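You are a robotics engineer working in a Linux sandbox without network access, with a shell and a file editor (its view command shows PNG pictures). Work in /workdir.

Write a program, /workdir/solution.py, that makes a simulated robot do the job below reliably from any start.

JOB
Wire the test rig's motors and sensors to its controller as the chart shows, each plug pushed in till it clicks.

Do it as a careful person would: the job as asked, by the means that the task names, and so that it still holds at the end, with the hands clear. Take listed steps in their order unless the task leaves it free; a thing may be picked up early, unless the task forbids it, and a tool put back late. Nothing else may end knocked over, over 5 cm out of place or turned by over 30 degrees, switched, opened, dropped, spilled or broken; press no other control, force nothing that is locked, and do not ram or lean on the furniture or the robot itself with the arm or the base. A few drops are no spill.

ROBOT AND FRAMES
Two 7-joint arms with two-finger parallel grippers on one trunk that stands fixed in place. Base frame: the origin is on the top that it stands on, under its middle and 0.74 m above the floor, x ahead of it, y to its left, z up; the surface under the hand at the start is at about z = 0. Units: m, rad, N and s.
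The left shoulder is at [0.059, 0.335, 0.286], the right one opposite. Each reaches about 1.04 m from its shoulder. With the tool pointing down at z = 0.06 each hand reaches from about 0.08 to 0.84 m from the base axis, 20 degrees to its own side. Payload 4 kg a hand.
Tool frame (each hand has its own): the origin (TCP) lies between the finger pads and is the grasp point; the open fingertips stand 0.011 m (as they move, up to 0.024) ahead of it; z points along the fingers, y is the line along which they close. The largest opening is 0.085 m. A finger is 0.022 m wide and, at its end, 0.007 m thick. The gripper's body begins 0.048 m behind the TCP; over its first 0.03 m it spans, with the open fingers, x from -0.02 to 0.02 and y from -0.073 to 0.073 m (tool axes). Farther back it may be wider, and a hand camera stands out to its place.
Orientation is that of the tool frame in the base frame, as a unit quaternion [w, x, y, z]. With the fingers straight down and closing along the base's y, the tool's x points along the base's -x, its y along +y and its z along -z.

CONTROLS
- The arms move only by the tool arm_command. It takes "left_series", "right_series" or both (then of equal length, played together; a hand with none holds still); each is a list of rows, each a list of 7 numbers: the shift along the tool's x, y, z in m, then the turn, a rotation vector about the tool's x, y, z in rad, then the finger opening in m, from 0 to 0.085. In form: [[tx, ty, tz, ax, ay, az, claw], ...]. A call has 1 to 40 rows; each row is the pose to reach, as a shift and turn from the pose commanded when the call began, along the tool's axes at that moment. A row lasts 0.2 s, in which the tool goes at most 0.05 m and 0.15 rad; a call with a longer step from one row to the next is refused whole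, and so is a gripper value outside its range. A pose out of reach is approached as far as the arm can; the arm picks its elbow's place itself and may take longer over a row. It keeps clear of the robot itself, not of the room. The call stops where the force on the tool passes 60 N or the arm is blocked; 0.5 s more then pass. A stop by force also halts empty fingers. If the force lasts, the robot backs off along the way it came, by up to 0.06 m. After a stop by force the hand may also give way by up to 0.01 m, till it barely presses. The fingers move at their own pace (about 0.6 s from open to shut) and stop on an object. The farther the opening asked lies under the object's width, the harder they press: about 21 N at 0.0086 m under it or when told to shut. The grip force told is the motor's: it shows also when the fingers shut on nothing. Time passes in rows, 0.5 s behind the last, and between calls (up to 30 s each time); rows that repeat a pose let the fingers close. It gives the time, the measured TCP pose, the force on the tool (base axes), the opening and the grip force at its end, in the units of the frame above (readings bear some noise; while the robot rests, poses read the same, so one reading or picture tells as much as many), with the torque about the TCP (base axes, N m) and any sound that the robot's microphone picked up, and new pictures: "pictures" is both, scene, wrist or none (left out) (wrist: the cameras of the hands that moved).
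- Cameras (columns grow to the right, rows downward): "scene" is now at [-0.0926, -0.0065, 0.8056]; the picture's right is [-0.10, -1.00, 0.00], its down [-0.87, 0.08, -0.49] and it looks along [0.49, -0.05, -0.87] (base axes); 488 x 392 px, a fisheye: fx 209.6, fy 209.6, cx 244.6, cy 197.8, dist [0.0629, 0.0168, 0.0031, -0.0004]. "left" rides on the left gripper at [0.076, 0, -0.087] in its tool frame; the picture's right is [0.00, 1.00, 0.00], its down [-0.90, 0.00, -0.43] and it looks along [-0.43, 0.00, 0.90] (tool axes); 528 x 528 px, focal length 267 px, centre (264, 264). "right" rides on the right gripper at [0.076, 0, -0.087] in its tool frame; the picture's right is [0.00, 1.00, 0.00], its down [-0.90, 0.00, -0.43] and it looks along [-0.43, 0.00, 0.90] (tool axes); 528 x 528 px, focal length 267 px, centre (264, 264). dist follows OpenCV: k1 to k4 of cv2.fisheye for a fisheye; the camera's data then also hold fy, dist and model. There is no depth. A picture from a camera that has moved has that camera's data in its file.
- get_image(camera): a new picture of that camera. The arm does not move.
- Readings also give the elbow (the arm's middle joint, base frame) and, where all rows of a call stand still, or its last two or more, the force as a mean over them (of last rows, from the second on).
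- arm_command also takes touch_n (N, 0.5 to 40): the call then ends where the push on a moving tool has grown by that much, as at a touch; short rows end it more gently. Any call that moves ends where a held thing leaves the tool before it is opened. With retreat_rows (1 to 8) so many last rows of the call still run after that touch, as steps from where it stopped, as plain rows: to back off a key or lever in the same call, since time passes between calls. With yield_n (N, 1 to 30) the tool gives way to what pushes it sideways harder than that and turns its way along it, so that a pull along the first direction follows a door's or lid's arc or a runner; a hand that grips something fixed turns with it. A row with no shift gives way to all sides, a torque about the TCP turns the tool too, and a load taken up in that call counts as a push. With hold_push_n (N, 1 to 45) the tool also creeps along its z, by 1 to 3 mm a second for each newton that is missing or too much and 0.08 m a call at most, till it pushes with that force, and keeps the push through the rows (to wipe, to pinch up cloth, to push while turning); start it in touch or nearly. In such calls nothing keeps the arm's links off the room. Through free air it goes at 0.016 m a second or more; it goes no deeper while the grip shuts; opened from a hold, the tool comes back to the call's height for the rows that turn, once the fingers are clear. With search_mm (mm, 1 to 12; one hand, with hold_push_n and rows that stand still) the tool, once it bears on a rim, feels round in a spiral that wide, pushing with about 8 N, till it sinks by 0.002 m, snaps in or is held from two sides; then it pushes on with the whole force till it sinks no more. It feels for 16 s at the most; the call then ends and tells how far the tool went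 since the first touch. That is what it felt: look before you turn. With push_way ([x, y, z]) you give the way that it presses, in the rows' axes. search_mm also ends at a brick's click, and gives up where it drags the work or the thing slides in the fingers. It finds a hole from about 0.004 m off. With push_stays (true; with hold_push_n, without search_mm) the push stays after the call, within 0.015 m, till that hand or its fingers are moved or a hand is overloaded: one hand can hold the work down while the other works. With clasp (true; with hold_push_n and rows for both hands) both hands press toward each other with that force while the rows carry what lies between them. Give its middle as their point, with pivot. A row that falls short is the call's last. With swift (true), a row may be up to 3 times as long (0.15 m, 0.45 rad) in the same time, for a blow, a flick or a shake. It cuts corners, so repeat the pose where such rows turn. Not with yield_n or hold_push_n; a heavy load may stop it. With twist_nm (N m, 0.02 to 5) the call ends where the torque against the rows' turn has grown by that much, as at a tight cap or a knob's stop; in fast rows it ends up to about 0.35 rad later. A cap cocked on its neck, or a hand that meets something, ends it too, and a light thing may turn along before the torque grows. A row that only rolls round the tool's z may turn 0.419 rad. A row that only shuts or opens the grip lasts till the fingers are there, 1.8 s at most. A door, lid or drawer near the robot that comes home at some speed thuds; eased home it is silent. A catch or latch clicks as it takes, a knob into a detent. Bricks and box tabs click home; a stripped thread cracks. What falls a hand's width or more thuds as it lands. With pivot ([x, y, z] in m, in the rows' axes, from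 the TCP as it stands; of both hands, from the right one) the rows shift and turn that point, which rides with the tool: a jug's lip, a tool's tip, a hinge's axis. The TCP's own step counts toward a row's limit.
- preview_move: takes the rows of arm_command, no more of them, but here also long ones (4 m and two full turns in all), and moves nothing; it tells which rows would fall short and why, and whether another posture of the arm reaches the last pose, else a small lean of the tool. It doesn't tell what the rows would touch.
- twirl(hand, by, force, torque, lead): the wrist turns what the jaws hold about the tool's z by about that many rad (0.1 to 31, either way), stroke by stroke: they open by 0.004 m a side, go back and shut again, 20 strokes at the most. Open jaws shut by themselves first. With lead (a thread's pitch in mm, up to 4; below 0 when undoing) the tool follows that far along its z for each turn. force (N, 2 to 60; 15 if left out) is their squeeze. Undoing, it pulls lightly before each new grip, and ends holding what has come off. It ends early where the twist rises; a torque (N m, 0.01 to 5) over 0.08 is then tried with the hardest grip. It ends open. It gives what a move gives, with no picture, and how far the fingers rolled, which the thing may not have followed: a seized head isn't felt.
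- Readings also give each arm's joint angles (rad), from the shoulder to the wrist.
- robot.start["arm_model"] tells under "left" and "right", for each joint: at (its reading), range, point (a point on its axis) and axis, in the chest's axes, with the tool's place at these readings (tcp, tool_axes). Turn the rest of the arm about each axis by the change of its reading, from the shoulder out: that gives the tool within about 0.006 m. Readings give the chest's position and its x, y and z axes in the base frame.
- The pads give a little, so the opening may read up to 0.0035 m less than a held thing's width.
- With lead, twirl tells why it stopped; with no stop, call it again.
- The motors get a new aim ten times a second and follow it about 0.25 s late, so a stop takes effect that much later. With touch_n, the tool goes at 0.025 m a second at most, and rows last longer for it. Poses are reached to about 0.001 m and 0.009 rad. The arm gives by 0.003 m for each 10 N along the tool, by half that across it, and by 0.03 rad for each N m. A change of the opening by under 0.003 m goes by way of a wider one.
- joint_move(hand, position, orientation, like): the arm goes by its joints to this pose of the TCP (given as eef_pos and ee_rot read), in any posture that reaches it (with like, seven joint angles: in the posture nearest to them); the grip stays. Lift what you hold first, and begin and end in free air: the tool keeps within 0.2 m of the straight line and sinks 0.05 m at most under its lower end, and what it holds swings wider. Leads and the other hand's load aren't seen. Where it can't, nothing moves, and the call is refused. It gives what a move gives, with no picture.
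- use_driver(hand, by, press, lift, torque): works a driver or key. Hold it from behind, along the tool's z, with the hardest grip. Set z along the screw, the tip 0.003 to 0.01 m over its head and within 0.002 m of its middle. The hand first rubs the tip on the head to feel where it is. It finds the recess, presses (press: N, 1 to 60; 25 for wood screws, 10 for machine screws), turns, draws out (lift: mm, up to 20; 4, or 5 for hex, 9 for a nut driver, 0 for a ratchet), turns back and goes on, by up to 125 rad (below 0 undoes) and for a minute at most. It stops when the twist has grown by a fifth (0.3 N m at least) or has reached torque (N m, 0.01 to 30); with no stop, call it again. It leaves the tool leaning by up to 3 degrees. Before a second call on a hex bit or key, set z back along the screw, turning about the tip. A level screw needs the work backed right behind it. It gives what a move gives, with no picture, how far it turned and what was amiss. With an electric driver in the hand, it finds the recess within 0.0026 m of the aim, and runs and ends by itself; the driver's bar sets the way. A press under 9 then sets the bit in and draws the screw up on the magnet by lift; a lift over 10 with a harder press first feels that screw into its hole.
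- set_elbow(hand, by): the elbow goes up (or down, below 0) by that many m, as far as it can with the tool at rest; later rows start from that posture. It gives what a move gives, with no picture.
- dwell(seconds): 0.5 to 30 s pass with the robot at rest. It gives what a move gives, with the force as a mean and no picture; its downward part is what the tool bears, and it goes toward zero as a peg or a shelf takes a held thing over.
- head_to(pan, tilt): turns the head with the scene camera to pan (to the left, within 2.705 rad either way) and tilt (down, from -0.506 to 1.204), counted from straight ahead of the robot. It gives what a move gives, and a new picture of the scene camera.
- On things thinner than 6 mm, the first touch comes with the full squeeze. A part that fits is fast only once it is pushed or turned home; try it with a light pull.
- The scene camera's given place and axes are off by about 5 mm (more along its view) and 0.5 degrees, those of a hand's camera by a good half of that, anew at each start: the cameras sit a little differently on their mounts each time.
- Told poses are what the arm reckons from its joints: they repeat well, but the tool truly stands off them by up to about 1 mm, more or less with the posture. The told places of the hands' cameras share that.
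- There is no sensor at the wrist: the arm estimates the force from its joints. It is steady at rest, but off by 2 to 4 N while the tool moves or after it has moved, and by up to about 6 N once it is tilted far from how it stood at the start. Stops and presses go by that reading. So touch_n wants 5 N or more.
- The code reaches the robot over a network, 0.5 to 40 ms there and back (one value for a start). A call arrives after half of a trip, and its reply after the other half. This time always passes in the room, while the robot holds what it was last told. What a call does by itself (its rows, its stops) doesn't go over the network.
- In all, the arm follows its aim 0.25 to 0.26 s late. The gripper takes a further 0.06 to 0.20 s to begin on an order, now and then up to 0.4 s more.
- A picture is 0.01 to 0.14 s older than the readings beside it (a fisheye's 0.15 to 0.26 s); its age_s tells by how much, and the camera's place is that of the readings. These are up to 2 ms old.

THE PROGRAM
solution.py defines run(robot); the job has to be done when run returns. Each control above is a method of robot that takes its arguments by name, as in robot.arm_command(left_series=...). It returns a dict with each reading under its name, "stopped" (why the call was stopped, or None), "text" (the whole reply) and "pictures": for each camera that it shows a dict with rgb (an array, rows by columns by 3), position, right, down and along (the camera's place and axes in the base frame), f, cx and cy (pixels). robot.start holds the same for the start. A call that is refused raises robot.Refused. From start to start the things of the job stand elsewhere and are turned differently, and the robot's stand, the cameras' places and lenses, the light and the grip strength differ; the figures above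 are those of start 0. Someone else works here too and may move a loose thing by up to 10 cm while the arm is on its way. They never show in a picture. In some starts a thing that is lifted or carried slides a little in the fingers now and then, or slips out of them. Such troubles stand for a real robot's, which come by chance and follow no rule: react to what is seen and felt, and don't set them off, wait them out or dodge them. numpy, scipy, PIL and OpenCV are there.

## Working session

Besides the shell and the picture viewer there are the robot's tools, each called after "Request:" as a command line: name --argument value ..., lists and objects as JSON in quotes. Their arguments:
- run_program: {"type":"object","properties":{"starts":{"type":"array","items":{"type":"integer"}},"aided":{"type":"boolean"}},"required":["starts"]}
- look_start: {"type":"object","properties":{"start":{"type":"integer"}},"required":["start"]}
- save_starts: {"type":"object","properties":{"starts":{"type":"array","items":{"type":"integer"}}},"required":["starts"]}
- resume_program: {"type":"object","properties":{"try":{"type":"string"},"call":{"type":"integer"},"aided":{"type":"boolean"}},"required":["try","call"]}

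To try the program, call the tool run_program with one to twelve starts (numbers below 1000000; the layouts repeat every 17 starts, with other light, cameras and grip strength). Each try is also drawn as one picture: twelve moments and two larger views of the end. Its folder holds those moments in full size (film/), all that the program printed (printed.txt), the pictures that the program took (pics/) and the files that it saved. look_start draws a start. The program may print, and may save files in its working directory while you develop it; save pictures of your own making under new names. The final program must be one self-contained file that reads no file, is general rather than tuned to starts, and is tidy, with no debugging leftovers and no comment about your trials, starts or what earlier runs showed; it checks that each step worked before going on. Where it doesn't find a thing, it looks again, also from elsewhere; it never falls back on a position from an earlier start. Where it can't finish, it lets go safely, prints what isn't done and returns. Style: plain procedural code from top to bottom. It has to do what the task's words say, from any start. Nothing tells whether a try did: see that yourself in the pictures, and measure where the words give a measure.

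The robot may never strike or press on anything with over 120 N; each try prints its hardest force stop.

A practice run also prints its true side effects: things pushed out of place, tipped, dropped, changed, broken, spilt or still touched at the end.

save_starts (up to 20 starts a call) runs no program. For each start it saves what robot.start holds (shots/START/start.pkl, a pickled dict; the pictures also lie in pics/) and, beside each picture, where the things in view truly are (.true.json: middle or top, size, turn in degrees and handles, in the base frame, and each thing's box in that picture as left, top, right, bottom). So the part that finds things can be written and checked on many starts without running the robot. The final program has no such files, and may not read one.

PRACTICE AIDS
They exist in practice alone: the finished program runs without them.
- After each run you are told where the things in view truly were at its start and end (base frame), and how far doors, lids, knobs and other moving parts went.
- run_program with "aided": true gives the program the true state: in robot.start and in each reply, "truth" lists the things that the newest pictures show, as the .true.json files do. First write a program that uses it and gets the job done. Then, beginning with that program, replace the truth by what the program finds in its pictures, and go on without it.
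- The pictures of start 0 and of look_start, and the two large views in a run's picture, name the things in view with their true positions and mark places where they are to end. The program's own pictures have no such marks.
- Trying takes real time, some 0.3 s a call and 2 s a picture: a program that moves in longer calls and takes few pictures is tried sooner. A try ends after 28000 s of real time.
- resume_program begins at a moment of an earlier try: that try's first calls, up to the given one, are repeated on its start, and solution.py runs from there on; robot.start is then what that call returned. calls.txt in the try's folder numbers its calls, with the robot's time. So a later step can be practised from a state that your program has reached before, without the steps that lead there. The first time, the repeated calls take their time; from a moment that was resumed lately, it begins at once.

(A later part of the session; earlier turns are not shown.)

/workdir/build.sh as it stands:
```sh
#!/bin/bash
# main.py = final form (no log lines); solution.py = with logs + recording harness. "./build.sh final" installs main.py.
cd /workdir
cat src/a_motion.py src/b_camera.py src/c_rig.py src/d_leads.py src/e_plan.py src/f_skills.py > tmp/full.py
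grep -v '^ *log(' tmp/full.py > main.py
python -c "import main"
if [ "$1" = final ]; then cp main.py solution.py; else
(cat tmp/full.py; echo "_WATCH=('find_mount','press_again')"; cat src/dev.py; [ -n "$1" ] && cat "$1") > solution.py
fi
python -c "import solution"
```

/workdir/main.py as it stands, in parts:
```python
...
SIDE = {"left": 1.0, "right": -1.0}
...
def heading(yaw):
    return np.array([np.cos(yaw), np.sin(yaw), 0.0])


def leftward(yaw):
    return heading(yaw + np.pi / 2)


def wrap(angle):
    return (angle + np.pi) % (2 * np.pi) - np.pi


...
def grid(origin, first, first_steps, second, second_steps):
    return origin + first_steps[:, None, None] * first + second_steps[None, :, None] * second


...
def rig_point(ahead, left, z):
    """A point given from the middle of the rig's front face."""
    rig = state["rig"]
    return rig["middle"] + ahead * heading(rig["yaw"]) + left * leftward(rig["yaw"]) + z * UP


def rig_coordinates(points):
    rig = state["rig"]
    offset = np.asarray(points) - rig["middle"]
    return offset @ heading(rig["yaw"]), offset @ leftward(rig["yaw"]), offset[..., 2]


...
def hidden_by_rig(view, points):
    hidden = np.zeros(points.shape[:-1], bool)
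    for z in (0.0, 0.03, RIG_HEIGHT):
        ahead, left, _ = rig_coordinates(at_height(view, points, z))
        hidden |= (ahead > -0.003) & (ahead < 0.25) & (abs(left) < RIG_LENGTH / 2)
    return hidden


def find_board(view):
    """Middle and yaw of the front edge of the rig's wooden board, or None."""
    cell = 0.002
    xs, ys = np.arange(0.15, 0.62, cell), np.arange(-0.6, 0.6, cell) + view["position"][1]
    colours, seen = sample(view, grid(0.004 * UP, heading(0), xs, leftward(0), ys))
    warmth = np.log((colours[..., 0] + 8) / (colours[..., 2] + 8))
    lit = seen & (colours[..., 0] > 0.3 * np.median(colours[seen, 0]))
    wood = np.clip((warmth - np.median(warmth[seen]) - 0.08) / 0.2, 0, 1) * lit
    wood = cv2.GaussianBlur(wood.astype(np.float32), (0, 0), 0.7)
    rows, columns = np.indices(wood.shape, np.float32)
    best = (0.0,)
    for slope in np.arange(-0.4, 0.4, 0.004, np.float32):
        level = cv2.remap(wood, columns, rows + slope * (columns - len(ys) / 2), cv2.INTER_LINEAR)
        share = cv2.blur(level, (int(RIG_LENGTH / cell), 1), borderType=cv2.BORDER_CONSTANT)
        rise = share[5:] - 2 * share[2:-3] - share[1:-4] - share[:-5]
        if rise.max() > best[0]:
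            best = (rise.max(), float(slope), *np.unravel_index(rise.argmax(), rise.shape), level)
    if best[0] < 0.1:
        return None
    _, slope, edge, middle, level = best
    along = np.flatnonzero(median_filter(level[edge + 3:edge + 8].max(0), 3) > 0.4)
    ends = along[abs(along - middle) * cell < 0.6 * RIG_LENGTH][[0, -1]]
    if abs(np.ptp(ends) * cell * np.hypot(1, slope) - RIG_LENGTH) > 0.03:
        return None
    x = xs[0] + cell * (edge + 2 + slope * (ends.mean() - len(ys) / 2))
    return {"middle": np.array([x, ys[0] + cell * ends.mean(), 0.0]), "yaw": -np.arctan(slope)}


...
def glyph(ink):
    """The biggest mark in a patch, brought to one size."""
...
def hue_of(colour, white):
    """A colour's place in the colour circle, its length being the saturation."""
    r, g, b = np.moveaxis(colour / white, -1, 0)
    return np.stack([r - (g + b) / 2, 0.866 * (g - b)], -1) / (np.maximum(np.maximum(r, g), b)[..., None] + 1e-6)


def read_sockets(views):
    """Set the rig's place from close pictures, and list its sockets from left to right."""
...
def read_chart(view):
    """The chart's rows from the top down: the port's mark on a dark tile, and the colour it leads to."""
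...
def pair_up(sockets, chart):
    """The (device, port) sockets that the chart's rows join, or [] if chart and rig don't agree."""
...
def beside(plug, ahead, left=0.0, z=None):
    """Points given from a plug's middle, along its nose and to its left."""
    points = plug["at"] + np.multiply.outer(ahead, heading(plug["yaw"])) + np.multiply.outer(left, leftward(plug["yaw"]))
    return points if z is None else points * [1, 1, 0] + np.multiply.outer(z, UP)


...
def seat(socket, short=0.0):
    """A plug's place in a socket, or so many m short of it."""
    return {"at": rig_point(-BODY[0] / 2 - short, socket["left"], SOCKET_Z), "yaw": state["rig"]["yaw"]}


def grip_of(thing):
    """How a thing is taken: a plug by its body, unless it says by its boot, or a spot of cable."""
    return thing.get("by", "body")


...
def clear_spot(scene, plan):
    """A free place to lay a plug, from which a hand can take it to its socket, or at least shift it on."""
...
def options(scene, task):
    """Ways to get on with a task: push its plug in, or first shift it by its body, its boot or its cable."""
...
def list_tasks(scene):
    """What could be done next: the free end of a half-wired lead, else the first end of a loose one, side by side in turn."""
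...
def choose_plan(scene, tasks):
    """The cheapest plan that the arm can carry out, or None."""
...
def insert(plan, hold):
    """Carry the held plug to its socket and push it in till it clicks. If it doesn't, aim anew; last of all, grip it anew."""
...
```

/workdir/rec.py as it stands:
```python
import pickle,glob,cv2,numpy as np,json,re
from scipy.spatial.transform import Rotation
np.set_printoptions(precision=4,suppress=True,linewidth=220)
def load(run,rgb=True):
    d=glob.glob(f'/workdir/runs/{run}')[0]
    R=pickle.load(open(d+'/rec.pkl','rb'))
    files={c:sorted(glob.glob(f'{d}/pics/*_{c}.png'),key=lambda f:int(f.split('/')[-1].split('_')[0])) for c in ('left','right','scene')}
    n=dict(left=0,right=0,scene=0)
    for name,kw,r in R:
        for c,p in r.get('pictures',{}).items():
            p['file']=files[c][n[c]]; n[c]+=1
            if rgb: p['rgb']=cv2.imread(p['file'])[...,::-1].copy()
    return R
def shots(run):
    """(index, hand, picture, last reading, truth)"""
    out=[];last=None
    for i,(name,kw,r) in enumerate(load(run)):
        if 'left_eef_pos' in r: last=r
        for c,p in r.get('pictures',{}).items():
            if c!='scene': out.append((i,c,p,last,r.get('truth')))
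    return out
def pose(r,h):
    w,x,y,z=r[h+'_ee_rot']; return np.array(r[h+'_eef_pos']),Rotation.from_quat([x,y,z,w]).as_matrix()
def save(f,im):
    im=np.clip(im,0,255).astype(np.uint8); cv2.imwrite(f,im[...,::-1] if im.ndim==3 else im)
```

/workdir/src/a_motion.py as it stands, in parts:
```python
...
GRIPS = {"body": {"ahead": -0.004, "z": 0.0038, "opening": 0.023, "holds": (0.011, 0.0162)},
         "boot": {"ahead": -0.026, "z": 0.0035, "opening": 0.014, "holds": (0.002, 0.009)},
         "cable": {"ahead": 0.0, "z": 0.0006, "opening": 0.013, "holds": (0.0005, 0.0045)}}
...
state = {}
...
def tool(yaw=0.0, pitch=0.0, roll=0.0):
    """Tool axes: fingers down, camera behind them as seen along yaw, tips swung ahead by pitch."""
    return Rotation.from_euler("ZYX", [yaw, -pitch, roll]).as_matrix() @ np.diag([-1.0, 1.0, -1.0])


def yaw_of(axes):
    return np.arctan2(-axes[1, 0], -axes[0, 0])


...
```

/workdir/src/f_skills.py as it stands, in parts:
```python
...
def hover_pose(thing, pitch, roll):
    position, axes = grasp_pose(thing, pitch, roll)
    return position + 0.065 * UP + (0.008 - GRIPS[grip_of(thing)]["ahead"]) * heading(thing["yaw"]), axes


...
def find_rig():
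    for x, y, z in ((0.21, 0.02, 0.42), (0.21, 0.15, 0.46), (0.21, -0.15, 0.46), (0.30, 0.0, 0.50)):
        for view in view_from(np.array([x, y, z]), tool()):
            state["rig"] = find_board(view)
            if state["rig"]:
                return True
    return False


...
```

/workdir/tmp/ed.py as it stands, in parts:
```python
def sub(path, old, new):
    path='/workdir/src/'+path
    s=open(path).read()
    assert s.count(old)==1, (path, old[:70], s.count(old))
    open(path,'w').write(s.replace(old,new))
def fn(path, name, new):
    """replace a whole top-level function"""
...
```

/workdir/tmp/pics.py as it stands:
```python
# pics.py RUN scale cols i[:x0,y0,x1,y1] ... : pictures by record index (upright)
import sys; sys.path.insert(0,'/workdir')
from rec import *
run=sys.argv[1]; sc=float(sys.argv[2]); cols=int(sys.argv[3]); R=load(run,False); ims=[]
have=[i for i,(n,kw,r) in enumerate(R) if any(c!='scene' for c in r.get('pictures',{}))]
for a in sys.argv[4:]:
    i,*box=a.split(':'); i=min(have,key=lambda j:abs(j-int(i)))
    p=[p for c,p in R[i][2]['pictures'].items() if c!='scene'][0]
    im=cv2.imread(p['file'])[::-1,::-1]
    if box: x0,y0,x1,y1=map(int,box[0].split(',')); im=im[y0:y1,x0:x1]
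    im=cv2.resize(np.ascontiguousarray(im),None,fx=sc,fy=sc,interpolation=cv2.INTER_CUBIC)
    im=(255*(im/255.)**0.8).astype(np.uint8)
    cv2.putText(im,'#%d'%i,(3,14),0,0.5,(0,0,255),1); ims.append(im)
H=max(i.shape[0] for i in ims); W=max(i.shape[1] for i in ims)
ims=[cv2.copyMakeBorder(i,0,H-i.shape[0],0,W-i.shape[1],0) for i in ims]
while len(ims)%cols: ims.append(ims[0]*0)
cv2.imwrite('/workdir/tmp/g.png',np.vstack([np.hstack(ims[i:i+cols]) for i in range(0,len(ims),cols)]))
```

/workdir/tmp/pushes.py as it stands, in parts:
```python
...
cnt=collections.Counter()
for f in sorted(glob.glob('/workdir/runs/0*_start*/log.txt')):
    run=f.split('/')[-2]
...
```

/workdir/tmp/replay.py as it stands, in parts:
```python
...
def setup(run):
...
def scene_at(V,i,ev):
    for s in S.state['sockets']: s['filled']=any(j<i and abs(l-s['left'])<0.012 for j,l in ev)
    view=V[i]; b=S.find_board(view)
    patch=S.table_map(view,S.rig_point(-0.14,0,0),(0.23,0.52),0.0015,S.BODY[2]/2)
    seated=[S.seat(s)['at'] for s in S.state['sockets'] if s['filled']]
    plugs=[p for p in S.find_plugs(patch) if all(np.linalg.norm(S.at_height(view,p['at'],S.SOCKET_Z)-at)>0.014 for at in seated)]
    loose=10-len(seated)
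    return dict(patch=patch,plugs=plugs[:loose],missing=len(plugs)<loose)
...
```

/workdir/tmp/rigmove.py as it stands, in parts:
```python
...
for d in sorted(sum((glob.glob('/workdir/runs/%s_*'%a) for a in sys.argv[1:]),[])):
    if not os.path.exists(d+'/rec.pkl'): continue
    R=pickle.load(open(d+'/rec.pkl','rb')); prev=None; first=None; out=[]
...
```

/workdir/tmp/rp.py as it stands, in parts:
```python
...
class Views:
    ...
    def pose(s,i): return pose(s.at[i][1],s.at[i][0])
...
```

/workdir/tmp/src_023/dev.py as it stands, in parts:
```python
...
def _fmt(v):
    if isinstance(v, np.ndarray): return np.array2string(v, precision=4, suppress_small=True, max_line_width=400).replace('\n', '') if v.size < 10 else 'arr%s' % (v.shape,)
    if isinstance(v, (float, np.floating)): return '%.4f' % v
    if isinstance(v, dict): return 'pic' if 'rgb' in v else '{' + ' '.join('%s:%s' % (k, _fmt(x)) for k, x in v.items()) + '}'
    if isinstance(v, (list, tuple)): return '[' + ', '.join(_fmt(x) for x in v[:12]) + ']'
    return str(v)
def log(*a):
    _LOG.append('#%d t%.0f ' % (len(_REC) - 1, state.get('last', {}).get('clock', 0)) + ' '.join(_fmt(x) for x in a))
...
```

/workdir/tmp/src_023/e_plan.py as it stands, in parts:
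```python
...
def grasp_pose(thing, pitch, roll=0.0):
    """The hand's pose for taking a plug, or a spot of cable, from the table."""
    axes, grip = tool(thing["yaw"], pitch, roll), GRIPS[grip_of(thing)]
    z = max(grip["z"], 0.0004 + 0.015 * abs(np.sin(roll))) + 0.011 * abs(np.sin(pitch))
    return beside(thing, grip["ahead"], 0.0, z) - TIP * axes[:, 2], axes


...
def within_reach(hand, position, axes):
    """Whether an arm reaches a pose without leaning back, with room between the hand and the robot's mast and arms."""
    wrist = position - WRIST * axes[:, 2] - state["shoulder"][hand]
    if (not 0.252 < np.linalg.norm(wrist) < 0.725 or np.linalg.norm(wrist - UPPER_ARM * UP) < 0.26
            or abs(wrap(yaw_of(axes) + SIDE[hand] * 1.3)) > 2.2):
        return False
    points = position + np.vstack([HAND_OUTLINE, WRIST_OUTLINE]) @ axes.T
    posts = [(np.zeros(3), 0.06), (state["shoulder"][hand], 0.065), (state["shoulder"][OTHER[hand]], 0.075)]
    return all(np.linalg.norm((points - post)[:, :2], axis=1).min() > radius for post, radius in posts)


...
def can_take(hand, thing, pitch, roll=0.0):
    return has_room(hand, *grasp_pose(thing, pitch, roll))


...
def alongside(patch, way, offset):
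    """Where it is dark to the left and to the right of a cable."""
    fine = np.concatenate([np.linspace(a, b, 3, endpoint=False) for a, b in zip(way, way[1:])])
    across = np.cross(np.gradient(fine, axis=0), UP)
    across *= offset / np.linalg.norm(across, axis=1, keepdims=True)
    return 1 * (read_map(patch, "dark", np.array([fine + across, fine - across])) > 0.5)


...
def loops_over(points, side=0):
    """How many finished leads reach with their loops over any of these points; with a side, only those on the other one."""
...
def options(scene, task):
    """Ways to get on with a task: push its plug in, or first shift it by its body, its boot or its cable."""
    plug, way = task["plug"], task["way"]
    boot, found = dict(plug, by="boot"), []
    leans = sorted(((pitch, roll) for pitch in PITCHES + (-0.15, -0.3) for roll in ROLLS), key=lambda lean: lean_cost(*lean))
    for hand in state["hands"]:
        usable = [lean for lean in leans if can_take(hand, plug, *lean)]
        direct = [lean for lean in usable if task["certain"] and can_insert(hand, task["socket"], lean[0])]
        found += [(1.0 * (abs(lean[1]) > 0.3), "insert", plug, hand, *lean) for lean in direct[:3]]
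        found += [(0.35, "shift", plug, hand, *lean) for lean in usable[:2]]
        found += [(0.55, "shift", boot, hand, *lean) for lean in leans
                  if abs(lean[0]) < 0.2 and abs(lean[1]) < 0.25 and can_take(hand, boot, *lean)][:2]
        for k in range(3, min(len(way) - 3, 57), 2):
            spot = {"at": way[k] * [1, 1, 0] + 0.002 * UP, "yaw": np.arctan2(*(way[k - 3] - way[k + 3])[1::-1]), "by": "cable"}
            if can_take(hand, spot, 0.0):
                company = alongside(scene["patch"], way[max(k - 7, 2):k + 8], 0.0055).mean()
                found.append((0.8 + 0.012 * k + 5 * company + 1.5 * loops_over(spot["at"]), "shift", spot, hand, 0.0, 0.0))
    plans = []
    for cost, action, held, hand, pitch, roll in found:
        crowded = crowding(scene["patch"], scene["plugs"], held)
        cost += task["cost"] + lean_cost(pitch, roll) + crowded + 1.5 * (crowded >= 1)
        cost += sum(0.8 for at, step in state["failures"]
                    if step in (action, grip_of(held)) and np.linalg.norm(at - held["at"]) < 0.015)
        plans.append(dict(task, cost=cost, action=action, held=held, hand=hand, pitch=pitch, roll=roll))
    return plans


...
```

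View /workdir/tmp/g.png

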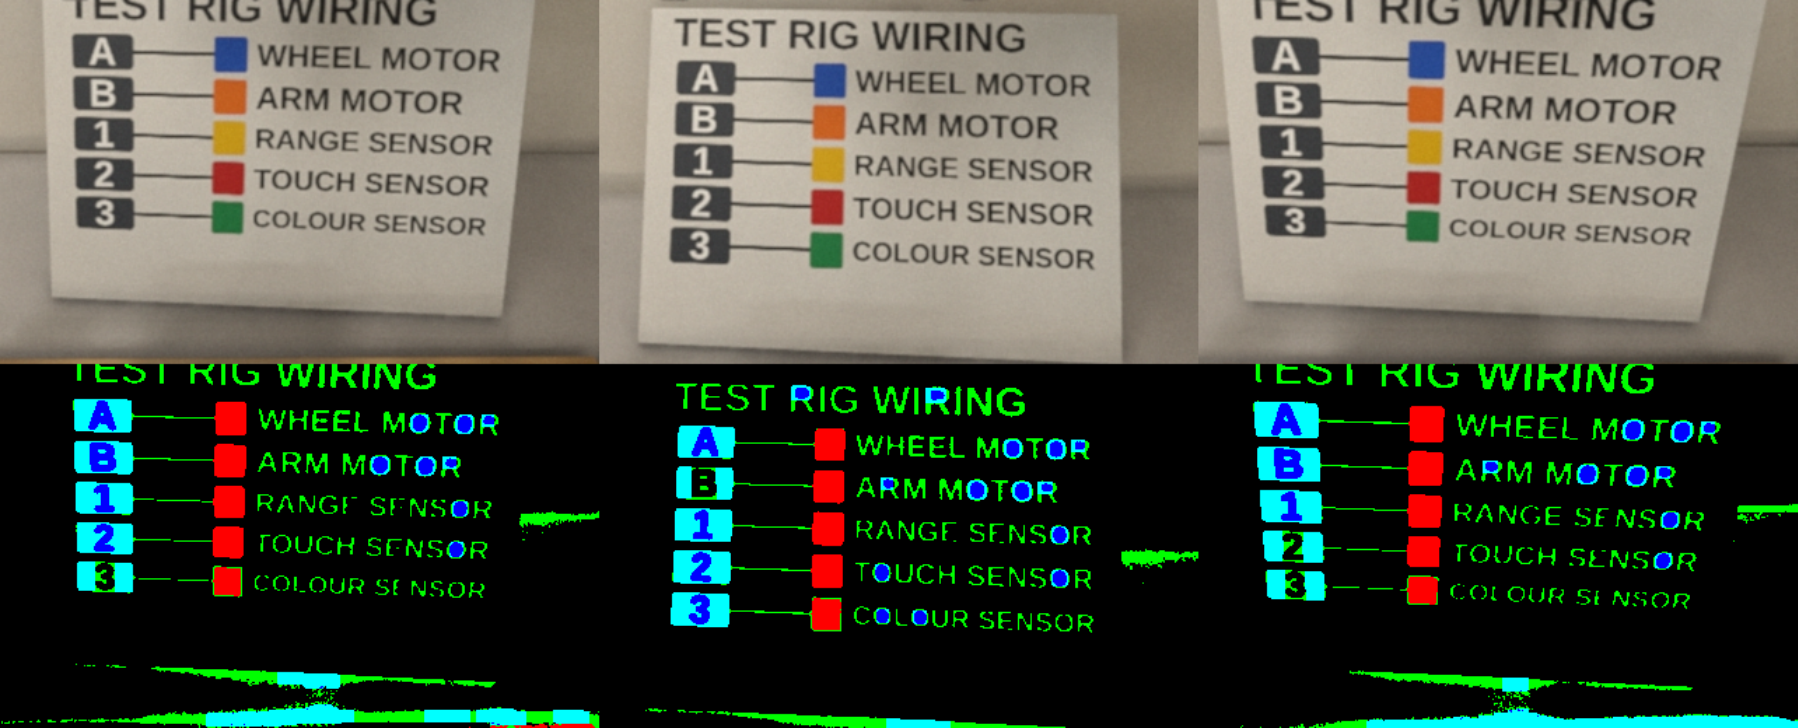

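```bash
cd /workdir && python tmp/pics.py 024_start112 1.6 2 27 48
```

```text
(no output)
```

View /workdir/tmp/g.png

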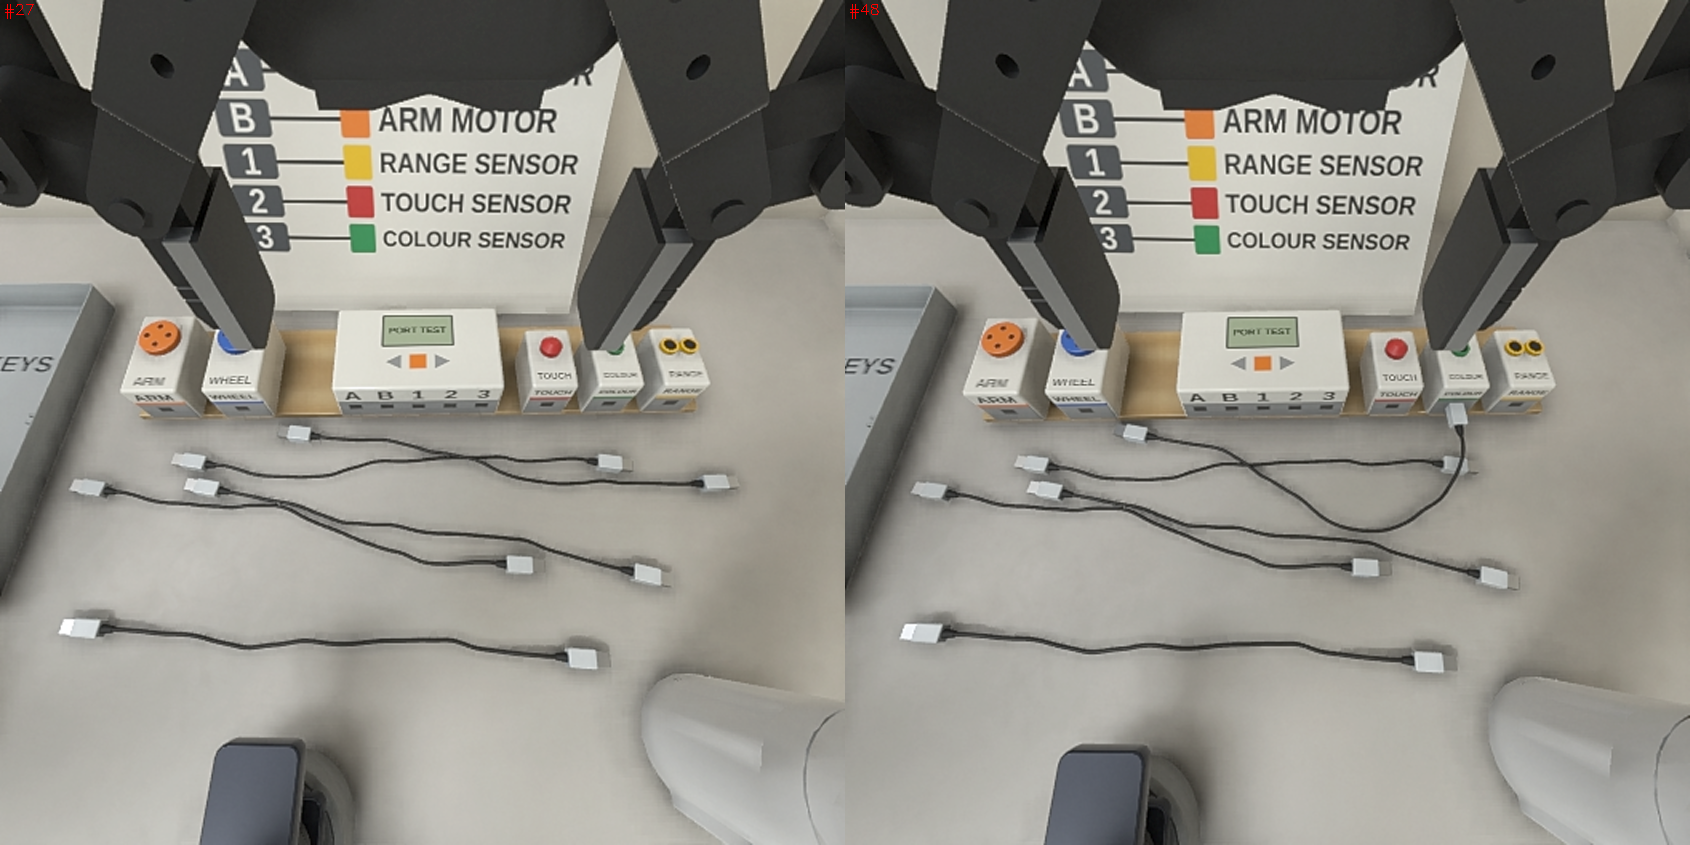

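```bash
cd /workdir/tmp && cat > r112.py <<'E'
from replay import *
V,ov,ev=setup('024_start112'); S.log=lambda *a:None
sc=scene_at(V,48,ev); ts=S.list_tasks(sc)
print(S.state['rig'],S.state['shoulder'])
for t in ts:
    print(t['plug'],t['certain'],S.rig_coordinates(t['plug']['at']))
    P=S.options(sc,t); print(len(P))
    for p in sorted(P,key=lambda p:p['cost'])[:60]:
        c,s=S.clear_spot(sc,p) if p['action']=='shift' else (0,0)
        print(p['action'],p['hand'],S._fmt(p['held']),p['pitch'],p['roll'],'%.2f'%p['cost'],c,S._fmt(s))
E
python r112.py
```

```text
{'middle': array([ 0.3501, -0.0983,  0.    ]), 'yaw': np.float64(0.019244752593289772)} {'left': array([0.06  , 0.333 , 0.2859]), 'right': array([ 0.06  , -0.333 ,  0.2859])}
{'at': array([0.3316, 0.0409, 0.0065]), 'yaw': np.float64(1.389446785945534), 'sure': 0.9660326838493347} True (np.float64(-0.015791836875297345), np.float64(0.13953563062238705), array(0.0065))
8
shift right {at:[ 0.266  -0.1262  0.002 ] yaw:0.9458 by:cable} 0.0 0.0 1.24 inf None
shift right {at:[ 0.2601 -0.1343  0.002 ] yaw:0.9458 by:cable} 0.0 0.0 1.27 inf None
shift right {at:[ 0.2543 -0.1425  0.002 ] yaw:0.9458 by:cable} 0.0 0.0 1.29 inf None
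shift right {at:[ 0.2484 -0.1506  0.002 ] yaw:0.9567 by:cable} 0.0 0.0 1.32 inf None
shift right {at:[ 0.2718 -0.1181  0.002 ] yaw:0.9458 by:cable} 0.0 0.0 1.34 inf None
shift right {at:[ 0.2426 -0.1587  0.002 ] yaw:1.0000 by:cable} 0.0 0.0 1.45 inf None
shift right {at:[ 0.2777 -0.11    0.002 ] yaw:0.9458 by:cable} 0.0 0.0 1.61 inf None
shift right {at:[ 0.2835 -0.1019  0.002 ] yaw:0.9458 by:cable} 0.0 0.0 4.60 inf None
```

```bash
cd /workdir/tmp && cat > mkset.py <<'E'
# cache chart / socket / first overview views of all dev runs
from rp import *
import os
out=[]
for d in sorted(glob.glob('/workdir/runs/0*_start*')):
    run=os.path.basename(d)
    if int(run[:3])<9 or not os.path.exists(d+'/rec.pkl'): continue
    try:
        V=Views(run); ks=list(V)
        ch=[i for i in ks if abs(V.pose(i)[0][2]-0.36)<0.006 and V.pose(i)[0][0]>0.38][0]
        cl=[i for i in ks if i>ch][:3]; ov=[i for i in ks if i<ch and V.pose(i)[0][0]<0.32]
        def g(i):
            v=V[i]; v['rgb']=v['rgb'].astype(np.uint8); v.pop('last'); return v
        out.append(dict(run=run,ov=[g(i) for i in ov],chart=g(ch),close=[g(i) for i in cl]))
    except Exception as e: print(run,repr(e))
seen=set(); res=[]
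for o in out[::-1]:
    s=o['run'].split('start')[1]
    if s not in seen: seen.add(s); res.append(o)
print(len(out),len(res)); pickle.dump(res,open('jobset.pkl','wb'))
E
python mkset.py 2>&1 | tail; ls -la jobset.pkl
```

```text
126 88
-rw-r--r-- 1 agent agent 373463056 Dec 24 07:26 jobset.pkl
```

```bash
cd /workdir/tmp && cat > tj.py <<'E'
import sys,pickle,importlib,cv2,numpy as np
sys.path.insert(0,'/workdir')
import main as S
D=pickle.load(open('jobset.pkl','rb')); rng=np.random.default_rng(0)
AUG={'none':lambda x:x,'blur':lambda x:cv2.GaussianBlur(x,(0,0),0.8),'g.7':lambda x:255*(x/255)**0.7,'g1.4':lambda x:255*(x/255)**1.4,
 'dim':lambda x:x*0.55+rng.normal(0,3,x.shape),'bright':lambda x:x*1.3,'warm':lambda x:x*[1.08,1,0.88],'cool':lambda x:x*[0.9,1,1.1],
 'grey':lambda x:0.75*x+0.25*x.mean(2,keepdims=True)}
def A(v,f): return dict(v,rgb=np.clip(f(v['rgb'].astype(np.float32)),0,255).astype(np.float32))
WANT=[(.185,.066),(.265,.033),(-.265,0),(-.135,-.033),(-.2,-.066)]
for name in sys.argv[1:] or AUG:
    f=AUG[name]; bad={'board':[],'sock':[],'chart':[],'pair':[],'WRONG':[]}
    for o in D:
        r=o['run'].split('start')[1]
        b=S.find_board(A(o['ov'][-1],f))
        if b is None: bad['board'].append(r); b=S.find_board(A(o['ov'][-1],AUG['none']))
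        if b is None: continue
        S.state['rig']=b
        so=S.read_sockets([A(v,f) for v in o['close']]); ch=S.read_chart(A(o['chart'],f))
        if len(so)!=10: bad['sock'].append(r)
        if len(ch)!=5: bad['chart'].append(r)
        if len(so)==10 and len(ch)==5:
            p=S.pair_up(so,ch)
            if not p: bad['pair'].append(r)
            elif max(abs(a['left']-w[0])+abs(b['left']-w[1]) for (a,b),w in zip(p,WANT))>0.025: bad['WRONG'].append(r)
    print(name,{k:(len(v),v[:6]) for k,v in bad.items() if v},flush=True)
E
time python tj.py
```

```text
none {'chart': (5, ['106', '88', '35', '30', '8'])}
blur {'board': (3, ['55', '24', '21']), 'chart': (27, ['117', '109', '108', '106', '90', '102'])}
g.7 {'board': (11, ['104', '98', '89', '63', '55', '44']), 'chart': (24, ['109', '108', '106', '102', '84', '68'])}
g1.4 {}
dim {'board': (6, ['109', '98', '93', '88', '27', '24']), 'chart': (5, ['106', '88', '35', '30', '8'])}
bright {'chart': (5, ['106', '88', '35', '30', '8'])}
warm {'chart': (5, ['106', '88', '35', '30', '8'])}
cool {'chart': (5, ['106', '88', '35', '30', '8'])}
grey {'board': (6, ['104', '89', '55', '24', '21', '4']), 'chart': (5, ['106', '88', '35', '30', '8'])}
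real	5m32.023s
user	6m22.046s
sys	1m0.598s
```

```bash
cd /workdir/tmp && cat > e34.py <<'E'
from ed import *
fn('c_rig.py','read_chart','''
def oblongs(mask):
    """Middle, width and height of the solid oblongs in a mask."""
    mask = cv2.morphologyEx(mask.astype(np.uint8), cv2.MORPH_OPEN, np.ones((9, 9), np.uint8))
    _, _, stats, middles = cv2.connectedComponentsWithStats(mask)
    return [(m, s[2], s[3]) for s, m in zip(stats[1:], middles[1:]) if s[4] > 0.7 * s[2] * s[3]]


def chart_rows(swatches, inked, bridge):
    """The colour swatches that have a dark tile to their left, from the top down. Gaps in the ink are bridged."""
    inked = cv2.morphologyEx(inked.astype(np.uint8), cv2.MORPH_CLOSE, np.ones((1, bridge), np.uint8))
    outlines = cv2.findContours(inked, cv2.RETR_EXTERNAL, cv2.CHAIN_APPROX_SIMPLE)[0]
    blocks, rows = oblongs(cv2.drawContours(inked, outlines, -1, 1, -1)), []
    for (x, y), width, height in swatches:
        tiles = [(abs(m[1] - y), *m, w, h) for m, w, h in blocks if 2 * width < x - m[0] < 7 * width
                 and 1.3 < w / h < 2.4 and 0.7 < h / height < 1.4 and abs(m[1] - y) < 0.6 * height]
        if tiles and 0.6 < width / height < 1.7:
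            rows.append({"swatch": (int(x), int(y)), "tile": min(tiles)[1:]})
    columns = [[entry for entry in rows if abs(entry["tile"][0] - x) < w and 0.75 < entry["tile"][2] / w < 1.33]
               for x, _, w, _ in (entry["tile"] for entry in rows)]
    return sorted(max(columns, key=len, default=[]), key=lambda entry: entry["tile"][1])


def read_chart(view):
    """The chart's rows from the top down: the port's mark on a dark tile, and the colour it leads to."""
    image = np.ascontiguousarray(view["rgb"][int(view["tip_row"]) + 8::-1, ::-1])
    light = image.mean(2)
    paper = np.median(image[light > np.percentile(light, 70)], 0)
    hues = hue_of(cv2.GaussianBlur(image, (0, 0), 0.8), paper)
    vivid = (np.linalg.norm(hues, axis=2) > 0.33) & (image.max(2) > 0.2 * paper.max())
    rows = max((chart_rows(oblongs(vivid), (light < dark * paper.mean()) & ~vivid, bridge)
                for bridge in (15, 1) for dark in (0.58, 0.68, 0.48)), key=len)
    if len(rows) < 2:
        return []
    lean = np.polyfit([entry["tile"][1] for entry in rows], [entry["tile"][0] for entry in rows], 1)[0]
    chart = []
    for entry in rows:
        (column, line), (x, y, w, h) = entry["swatch"], entry["tile"]
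        down, right = np.meshgrid(np.linspace(-0.41, 0.41, 48) * h, np.linspace(-0.3, 0.3, 48) * w, indexing="ij")
        chart.append({"hue": hues[line - 2:line + 3, column - 2:column + 3].mean((0, 1)),
                      "glyph": glyph(map_coordinates(light, [y + down, x + right + lean * down], order=1))})
    return chart
''')
E
python e34.py && cd .. && ./build.sh && cd tmp && cat > tc.py <<'E'
import sys,pickle,importlib,cv2,numpy as np
sys.path.insert(0,'/workdir')
import main as S
exec(open('tj.py').read().split('WANT=')[0].split('import main as S')[1])
WANT=[(.185,.066),(.265,.033),(-.265,0),(-.135,-.033),(-.2,-.066)]
for o in D:
    S.state['rig']=S.find_board(A(o['ov'][-1],AUG['none'])); o['so']=S.read_sockets([A(v,AUG['none']) for v in o['close']])
for name,f in AUG.items():
    bad={'chart':[],'pair':[],'WRONG':[]}; mar=[]
    for o in D:
        r=o['run'].split('start')[1]; ch=S.read_chart(A(o['chart'],f))
        if len(ch)!=5: bad['chart'].append(r); continue
        p=S.pair_up(o['so'],ch)
        if not p: bad['pair'].append(r)
        elif max(abs(a['left']-w[0])+abs(b['left']-w[1]) for (a,b),w in zip(p,WANT))>0.025: bad['WRONG'].append(r)
        else:
            M=np.array([[e['glyph']@b['glyph'] for a,b in p] for e in ch])
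            mar.append(min(M[i,i]+M[j,j]-M[i,j]-M[j,i] for i in range(5) for j in range(i)))
    print(name,{k:(len(v),v[:6]) for k,v in bad.items() if v},np.sort(mar)[:3].round(2),flush=True)
E
time python tc.py
```

```text
none {} [0.2  0.26 0.61]
blur {} [0.12 0.26 0.57]
g.7 {} [0.2  0.21 0.58]
g1.4 {} [0.22 0.32 0.6 ]
dim {} [0.21 0.27 0.6 ]
bright {} [0.2  0.26 0.57]
warm {} [0.2  0.26 0.61]
cool {} [0.19 0.26 0.61]
grey {} [0.2  0.26 0.61]
real	1m5.931s
user	1m13.119s
sys	0m11.819s
```

```bash
cd /workdir/tmp && cat > tb.py <<'E'
import sys,pickle,importlib,cv2,numpy as np,inspect
sys.path.insert(0,'/workdir')
import main as S
exec(open('tj.py').read().split('WANT=')[0].split('import main as S')[1])
src=inspect.getsource(S.find_board).replace("    if best[0] < 0.1:","    state['dbg']=(best[0],None,wood)\n    if best[0] < 0.1:").replace("    if abs(np.ptp(ends)","    state['dbg']=(best[0],np.ptp(ends)*cell,wood)\n    if abs(np.ptp(ends)")
exec(src,S.__dict__)
print([o['run'] for o in D if len(o['ov'])>1])
ims=[]
for r,name,k in (('106','none',0),('55','blur',-1),('104','g.7',-1),('109','dim',-1),('24','grey',-1),('98','g.7',-1)):
    o=[o for o in D if o['run'].endswith('start'+r)][0]
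    b=S.find_board(A(o['ov'][k],AUG[name])); print(r,name,b,S.state['dbg'][:2])
    ims.append(S.state['dbg'][2][::-1,::-1][50:190]*255)
cv2.imwrite('g.png',np.vstack([np.hstack(ims[i:i+2]) for i in (0,2,4)]))
E
python tb.py
```

```text
['024_start106', '019_start44', '016_start24']
106 none None (np.float32(0.22115178), np.float64(0.556))
55 blur None (np.float32(0.2075666), np.float64(0.558))
104 g.7 None (np.float32(0.1664135), np.float64(0.56))
109 dim None (np.float32(0.11357296), np.float64(0.5640000000000001))
24 grey None (np.float32(0.17294934), np.float64(0.554))
98 g.7 None (np.float32(0.21011746), np.float64(0.33))[ WARN:0@2.768] global loadsave.cpp:1063 imwrite_ Unsupported depth image for selected encoder is fallbacked to CV_8U.
```

View /workdir/tmp/g.png

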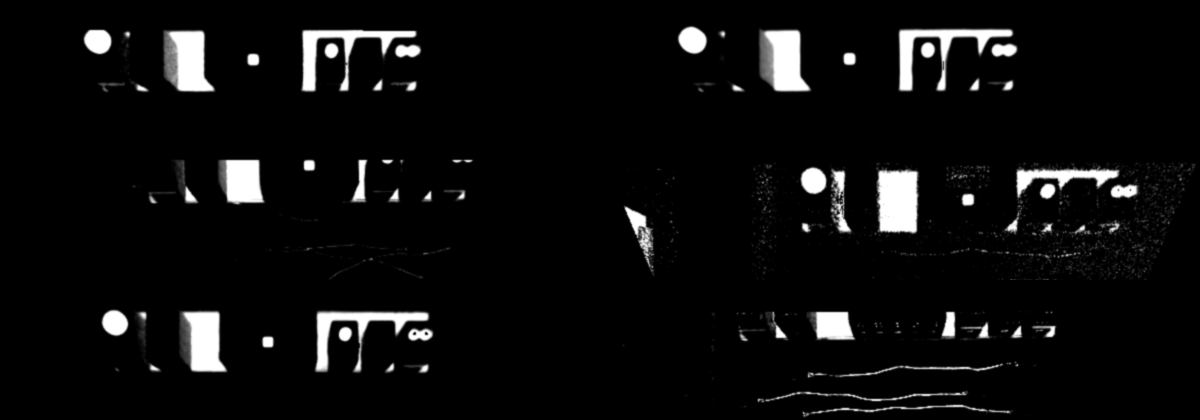

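```bash
cd /workdir && python - <<'E'
import glob,re
for f in sorted(glob.glob('runs/02[0-4]_*/log.txt')):
    L=open(f).read().split('\n'); n=0; miss=0; shown=False
    for i,l in enumerate(L):
        if ' board ' in l: shown=True
        if ' survey ' in l:
            n+=1; miss+=not shown
        if 'PLAN' in l: shown=False
    if miss: print(f,n,miss)
E
```

```text
runs/021_start88/log.txt 23 1
```

```bash
cd /workdir/tmp && cat > syn.py <<'E'
# synthetic one-lead scenes: anchored lead, free plug anywhere (mostly near the rig); how often is there no plan?
import sys,pickle,cv2,numpy as np,time
sys.path.insert(0,'/workdir')
import main as S
from scipy.optimize import brentq
LEFTS=[.265,.185,.066,.033,0,-.033,-.066,-.135,-.2,-.265]
RIGS=[(.333,.102),(.331,-.095),(.35,-.094),(.388,.132),(.396,.08),(.39,0),(.376,.014),(.40,0.0)]
S.would_reach=lambda *a:True; S.park=lambda h:None
def make(rng,near):
    rx,ry=RIGS[rng.integers(len(RIGS))]; chest=np.array([0,0,0.286])
    so=[dict(left=l,filled=False,known=[]) for l in LEFTS]
    pairs=[(so[1],so[2]),(so[0],so[3]),(so[9],so[4]),(so[7],so[5]),(so[8],so[6])]
    S.state.clear(); S.state.update(shoulder={h:chest+[0.06,0.333*S.SIDE[h],0] for h in S.HANDS},sockets=so,pairs=pairs,failures=[],doubts=0,stuck=0,hands=list(S.HANDS),rig=dict(middle=np.array([rx,ry,0]),yaw=rng.normal()*0.02))
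    anchor,socket=pairs[rng.integers(5)]; anchor['filled']=True
    side=np.sign(anchor['left'])
    while True:
        ahead=-rng.uniform(0.011,0.04) if near else -rng.uniform(0.04,0.3)
        left=anchor['left']-side*rng.uniform(0.2 if near else -0.25,0.38)
        yaw=-side*(np.pi/2+rng.normal()*0.2) if near else rng.uniform(-2.6,2.6)
        plug=dict(at=S.rig_point(ahead,left,0.0065),yaw=S.wrap(yaw+S.state['rig']['yaw']))
        p0=S.beside(plug,-0.022); p1=S.beside(S.seat(anchor),-0.022); t=np.linspace(0,1,200)[:,None]
        r=rng.uniform(0.6,1.6)
        def curve(m): return (2*t**3-3*t**2+1)*p0+(t**3-2*t**2+t)*(-m*r*S.heading(plug['yaw']))+(-2*t**3+3*t**2)*p1+(t**3-t**2)*(m/r*S.heading(S.state['rig']['yaw']))
        L=lambda m:np.linalg.norm(np.diff(curve(m),axis=0),axis=1).sum()-S.CABLE
        if L(0.2)>0 or L(1.2)<0: continue
        c=curve(brentq(L,0.2,1.2)); s=np.r_[0,np.cumsum(np.linalg.norm(np.diff(c,axis=0),axis=1))]
        way=np.stack([np.interp(np.arange(0.005,S.CABLE,0.005),s,c[:,k]) for k in range(3)],1); way[:,2]=0.003
        d=np.diff(way,axis=0); a=np.unwrap(np.arctan2(d[:,1],d[:,0]))
        if abs(np.diff(a)).max()>0.2 or S.rig_coordinates(way)[0].max()>-0.003 or S.rig_coordinates(S.beside(plug,0.025))[0]>-0.004 or way[:,0].min()<0.08 or plug['at'][0]<0.09: continue
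        break
    view=dict(position=np.array([rx-0.2,ry,5.0])); cell=0.0015; mid=S.rig_point(-0.14,0,0)
    steps=[np.arange(-round(h/cell),round(h/cell)+1)*cell for h in (0.23,0.52)]
    pts=S.grid(np.array([mid[0],mid[1],0.0065]),S.heading(0),steps[0],S.leftward(0),steps[1])
    dark=np.zeros(pts.shape[:2],np.float32); cv2.polylines(dark,[np.round((way-pts[0,0])[:,1::-1]/cell).astype(np.int32)],False,1,2)
    patch=dict(view=view,points=pts,cell=cell,yaw=0.0,dark=dark,open=~S.hidden_by_rig(view,pts),light=1-dark*0.7,blue=dark*0,unseen=dark>9)
    return dict(patch=patch,plugs=[plug]),dict(plug=plug,way=way,socket=socket,anchor=anchor,known=[],certain=True,cost=0.0)
if __name__=='__main__':
  for near in (1,0):
    rng=np.random.default_rng(1); N=int(sys.argv[1]); res={}; t0=time.time()
    for n in range(N):
        sc,task=make(rng,near); p=S.choose_plan(sc,[task])
        k='none' if p is None else p['action']+' '+S.grip_of(p['held'])+(' turned' if p['held'].get('turn') else '')+(' hi' if p['cost']>3 else '')
        res[k]=res.get(k,0)+1
        if p is None: print(n,S.state['rig']['middle'][:2],task['anchor']['left'],np.round(S.rig_coordinates(task['plug']['at'])[:2],3),'%.2f'%task['plug']['yaw'],len(S.options(sc,task)))
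    print(near,res,time.time()-t0,flush=True)
E
python syn.py 80
```

```text
1 [ 0.35  -0.094] -0.2 [-0.021  0.142] 1.49 6
3 [ 0.35  -0.094] -0.265 [-0.016  0.11 ] 1.54 4
12 [0.4 0. ] 0.265 [-0.022 -0.11 ] -1.59 9
15 [0.388 0.132] 0.265 [-0.013 -0.108] -1.43 10
39 [ 0.331 -0.095] -0.265 [-0.024  0.08 ] 1.20 4
44 [0.396 0.08 ] 0.265 [-0.015 -0.042] -1.36 9
46 [ 0.331 -0.095] -0.265 [-0.013  0.086] 1.27 2
61 [0.388 0.132] 0.185 [-0.013 -0.169] -1.70 9
63 [0.333 0.102] 0.265 [-0.03  -0.045] -1.53 1
70 [0.333 0.102] 0.185 [-0.02  -0.166] -1.88 5
74 [0.39 0.  ] -0.265 [-0.021  0.11 ] 1.44 10
79 [ 0.331 -0.095] -0.265 [-0.022  0.065] 1.53 2
1 {'shift cable': 38, 'none': 12, 'shift body': 23, 'shift boot': 4, 'insert body': 3} 20.69880485534668
43 [0.388 0.132] 0.265 [-0.047  0.427] -1.06 0
45 [0.333 0.102] 0.265 [-0.079  0.45 ] -0.71 0
58 [ 0.331 -0.095] -0.265 [-0.062 -0.506] 0.48 0
66 [ 0.331 -0.095] -0.265 [-0.164 -0.464] 0.40 0
0 {'insert body': 62, 'shift cable': 8, 'shift body': 6, 'none': 4} 6.7257163524627686
```

```bash
cd /workdir/tmp && cat > e35.py <<'E'
from ed import *
sub('e_plan.py','''    """The hand's pose for taking a plug, or a spot of cable, from the table."""
    axes, grip = tool(thing["yaw"], pitch, roll), GRIPS[grip_of(thing)]''','''    """The hand's pose for taking a plug from the table, or a spot of cable, which it may also take turned about."""
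    axes, grip = tool(thing["yaw"] + thing.get("turn", 0.0), pitch, roll), GRIPS[grip_of(thing)]''')
sub('e_plan.py','''            or abs(wrap(yaw_of(axes) + SIDE[hand] * 1.3)) > 2.2):''','''            or not -0.9 < -SIDE[hand] * yaw_of(axes) < 3.0):''')
sub('e_plan.py','''            if can_take(hand, spot, 0.0):
                company = alongside(scene["patch"], way[max(k - 7, 2):k + 8], 0.0055).mean()
                found.append((0.8 + 0.012 * k + 5 * company + 1.5 * loops_over(spot["at"]), "shift", spot, hand, 0.0, 0.0))
''','''            company = alongside(scene["patch"], way[max(k - 7, 2):k + 8], 0.0055).mean()
            cost = 0.8 + 0.012 * k + 5 * company + 1.5 * loops_over(spot["at"])
            found += [(cost + 0.15 * turn, "shift", dict(spot, turn=turn), hand, 0.0, 0.0) for turn in (0.0, np.pi)
                      if can_take(hand, dict(spot, turn=turn), 0.0)]
''')
sub('f_skills.py','''["ahead"]) * heading(thing["yaw"]), axes''','''["ahead"]) * heading(yaw_of(axes)), axes''')
sub('f_skills.py','''((0.21, 0.02, 0.42), (0.21, 0.15, 0.46), (0.21, -0.15, 0.46), (0.30, 0.0, 0.50)):''','''((0.21, 0.02, 0.42), (0.19, 0.1, 0.35), (0.19, -0.1, 0.35), (0.21, 0.15, 0.46), (0.21, -0.15, 0.46),
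                    (0.30, 0.0, 0.50)):''')
E
python e35.py && cd .. && ./build.sh && cd tmp && python syn.py 80
```

```text
1 {'shift cable': 38, 'shift cable turned': 12, 'shift body': 23, 'shift boot': 4, 'insert body': 3} 20.313856601715088
43 [0.388 0.132] 0.265 [-0.047  0.427] -1.06 0
45 [0.333 0.102] 0.265 [-0.079  0.45 ] -0.71 0
58 [ 0.331 -0.095] -0.265 [-0.062 -0.506] 0.48 0
66 [ 0.331 -0.095] -0.265 [-0.164 -0.464] 0.40 0
0 {'insert body': 62, 'shift cable': 8, 'shift body': 6, 'none': 4} 7.247637748718262
```

```bash
cd /workdir && grep -c "NO PLAN" runs/0{16,19,20,21,22,23,24}_*/log.txt | grep -v ':0'; cat > tmp/x_turn.py <<'E'
_options = options
_forced = {}
def options(scene, task):
    plans = _options(scene, task)
    if task["anchor"] and state["stuck"] == 0 and sum(s["filled"] for s in state["sockets"]) in (1, 5):
        for p in plans:
            if p["held"].get("turn"): p["cost"] -= 3
    return plans
E
./build.sh tmp/x_turn.py
```

```text
runs/016_start27/log.txt:3
runs/019_start44/log.txt:1
runs/019_start46/log.txt:8
runs/021_start78/log.txt:1
runs/023_start95/log.txt:2
runs/024_start112/log.txt:9
```

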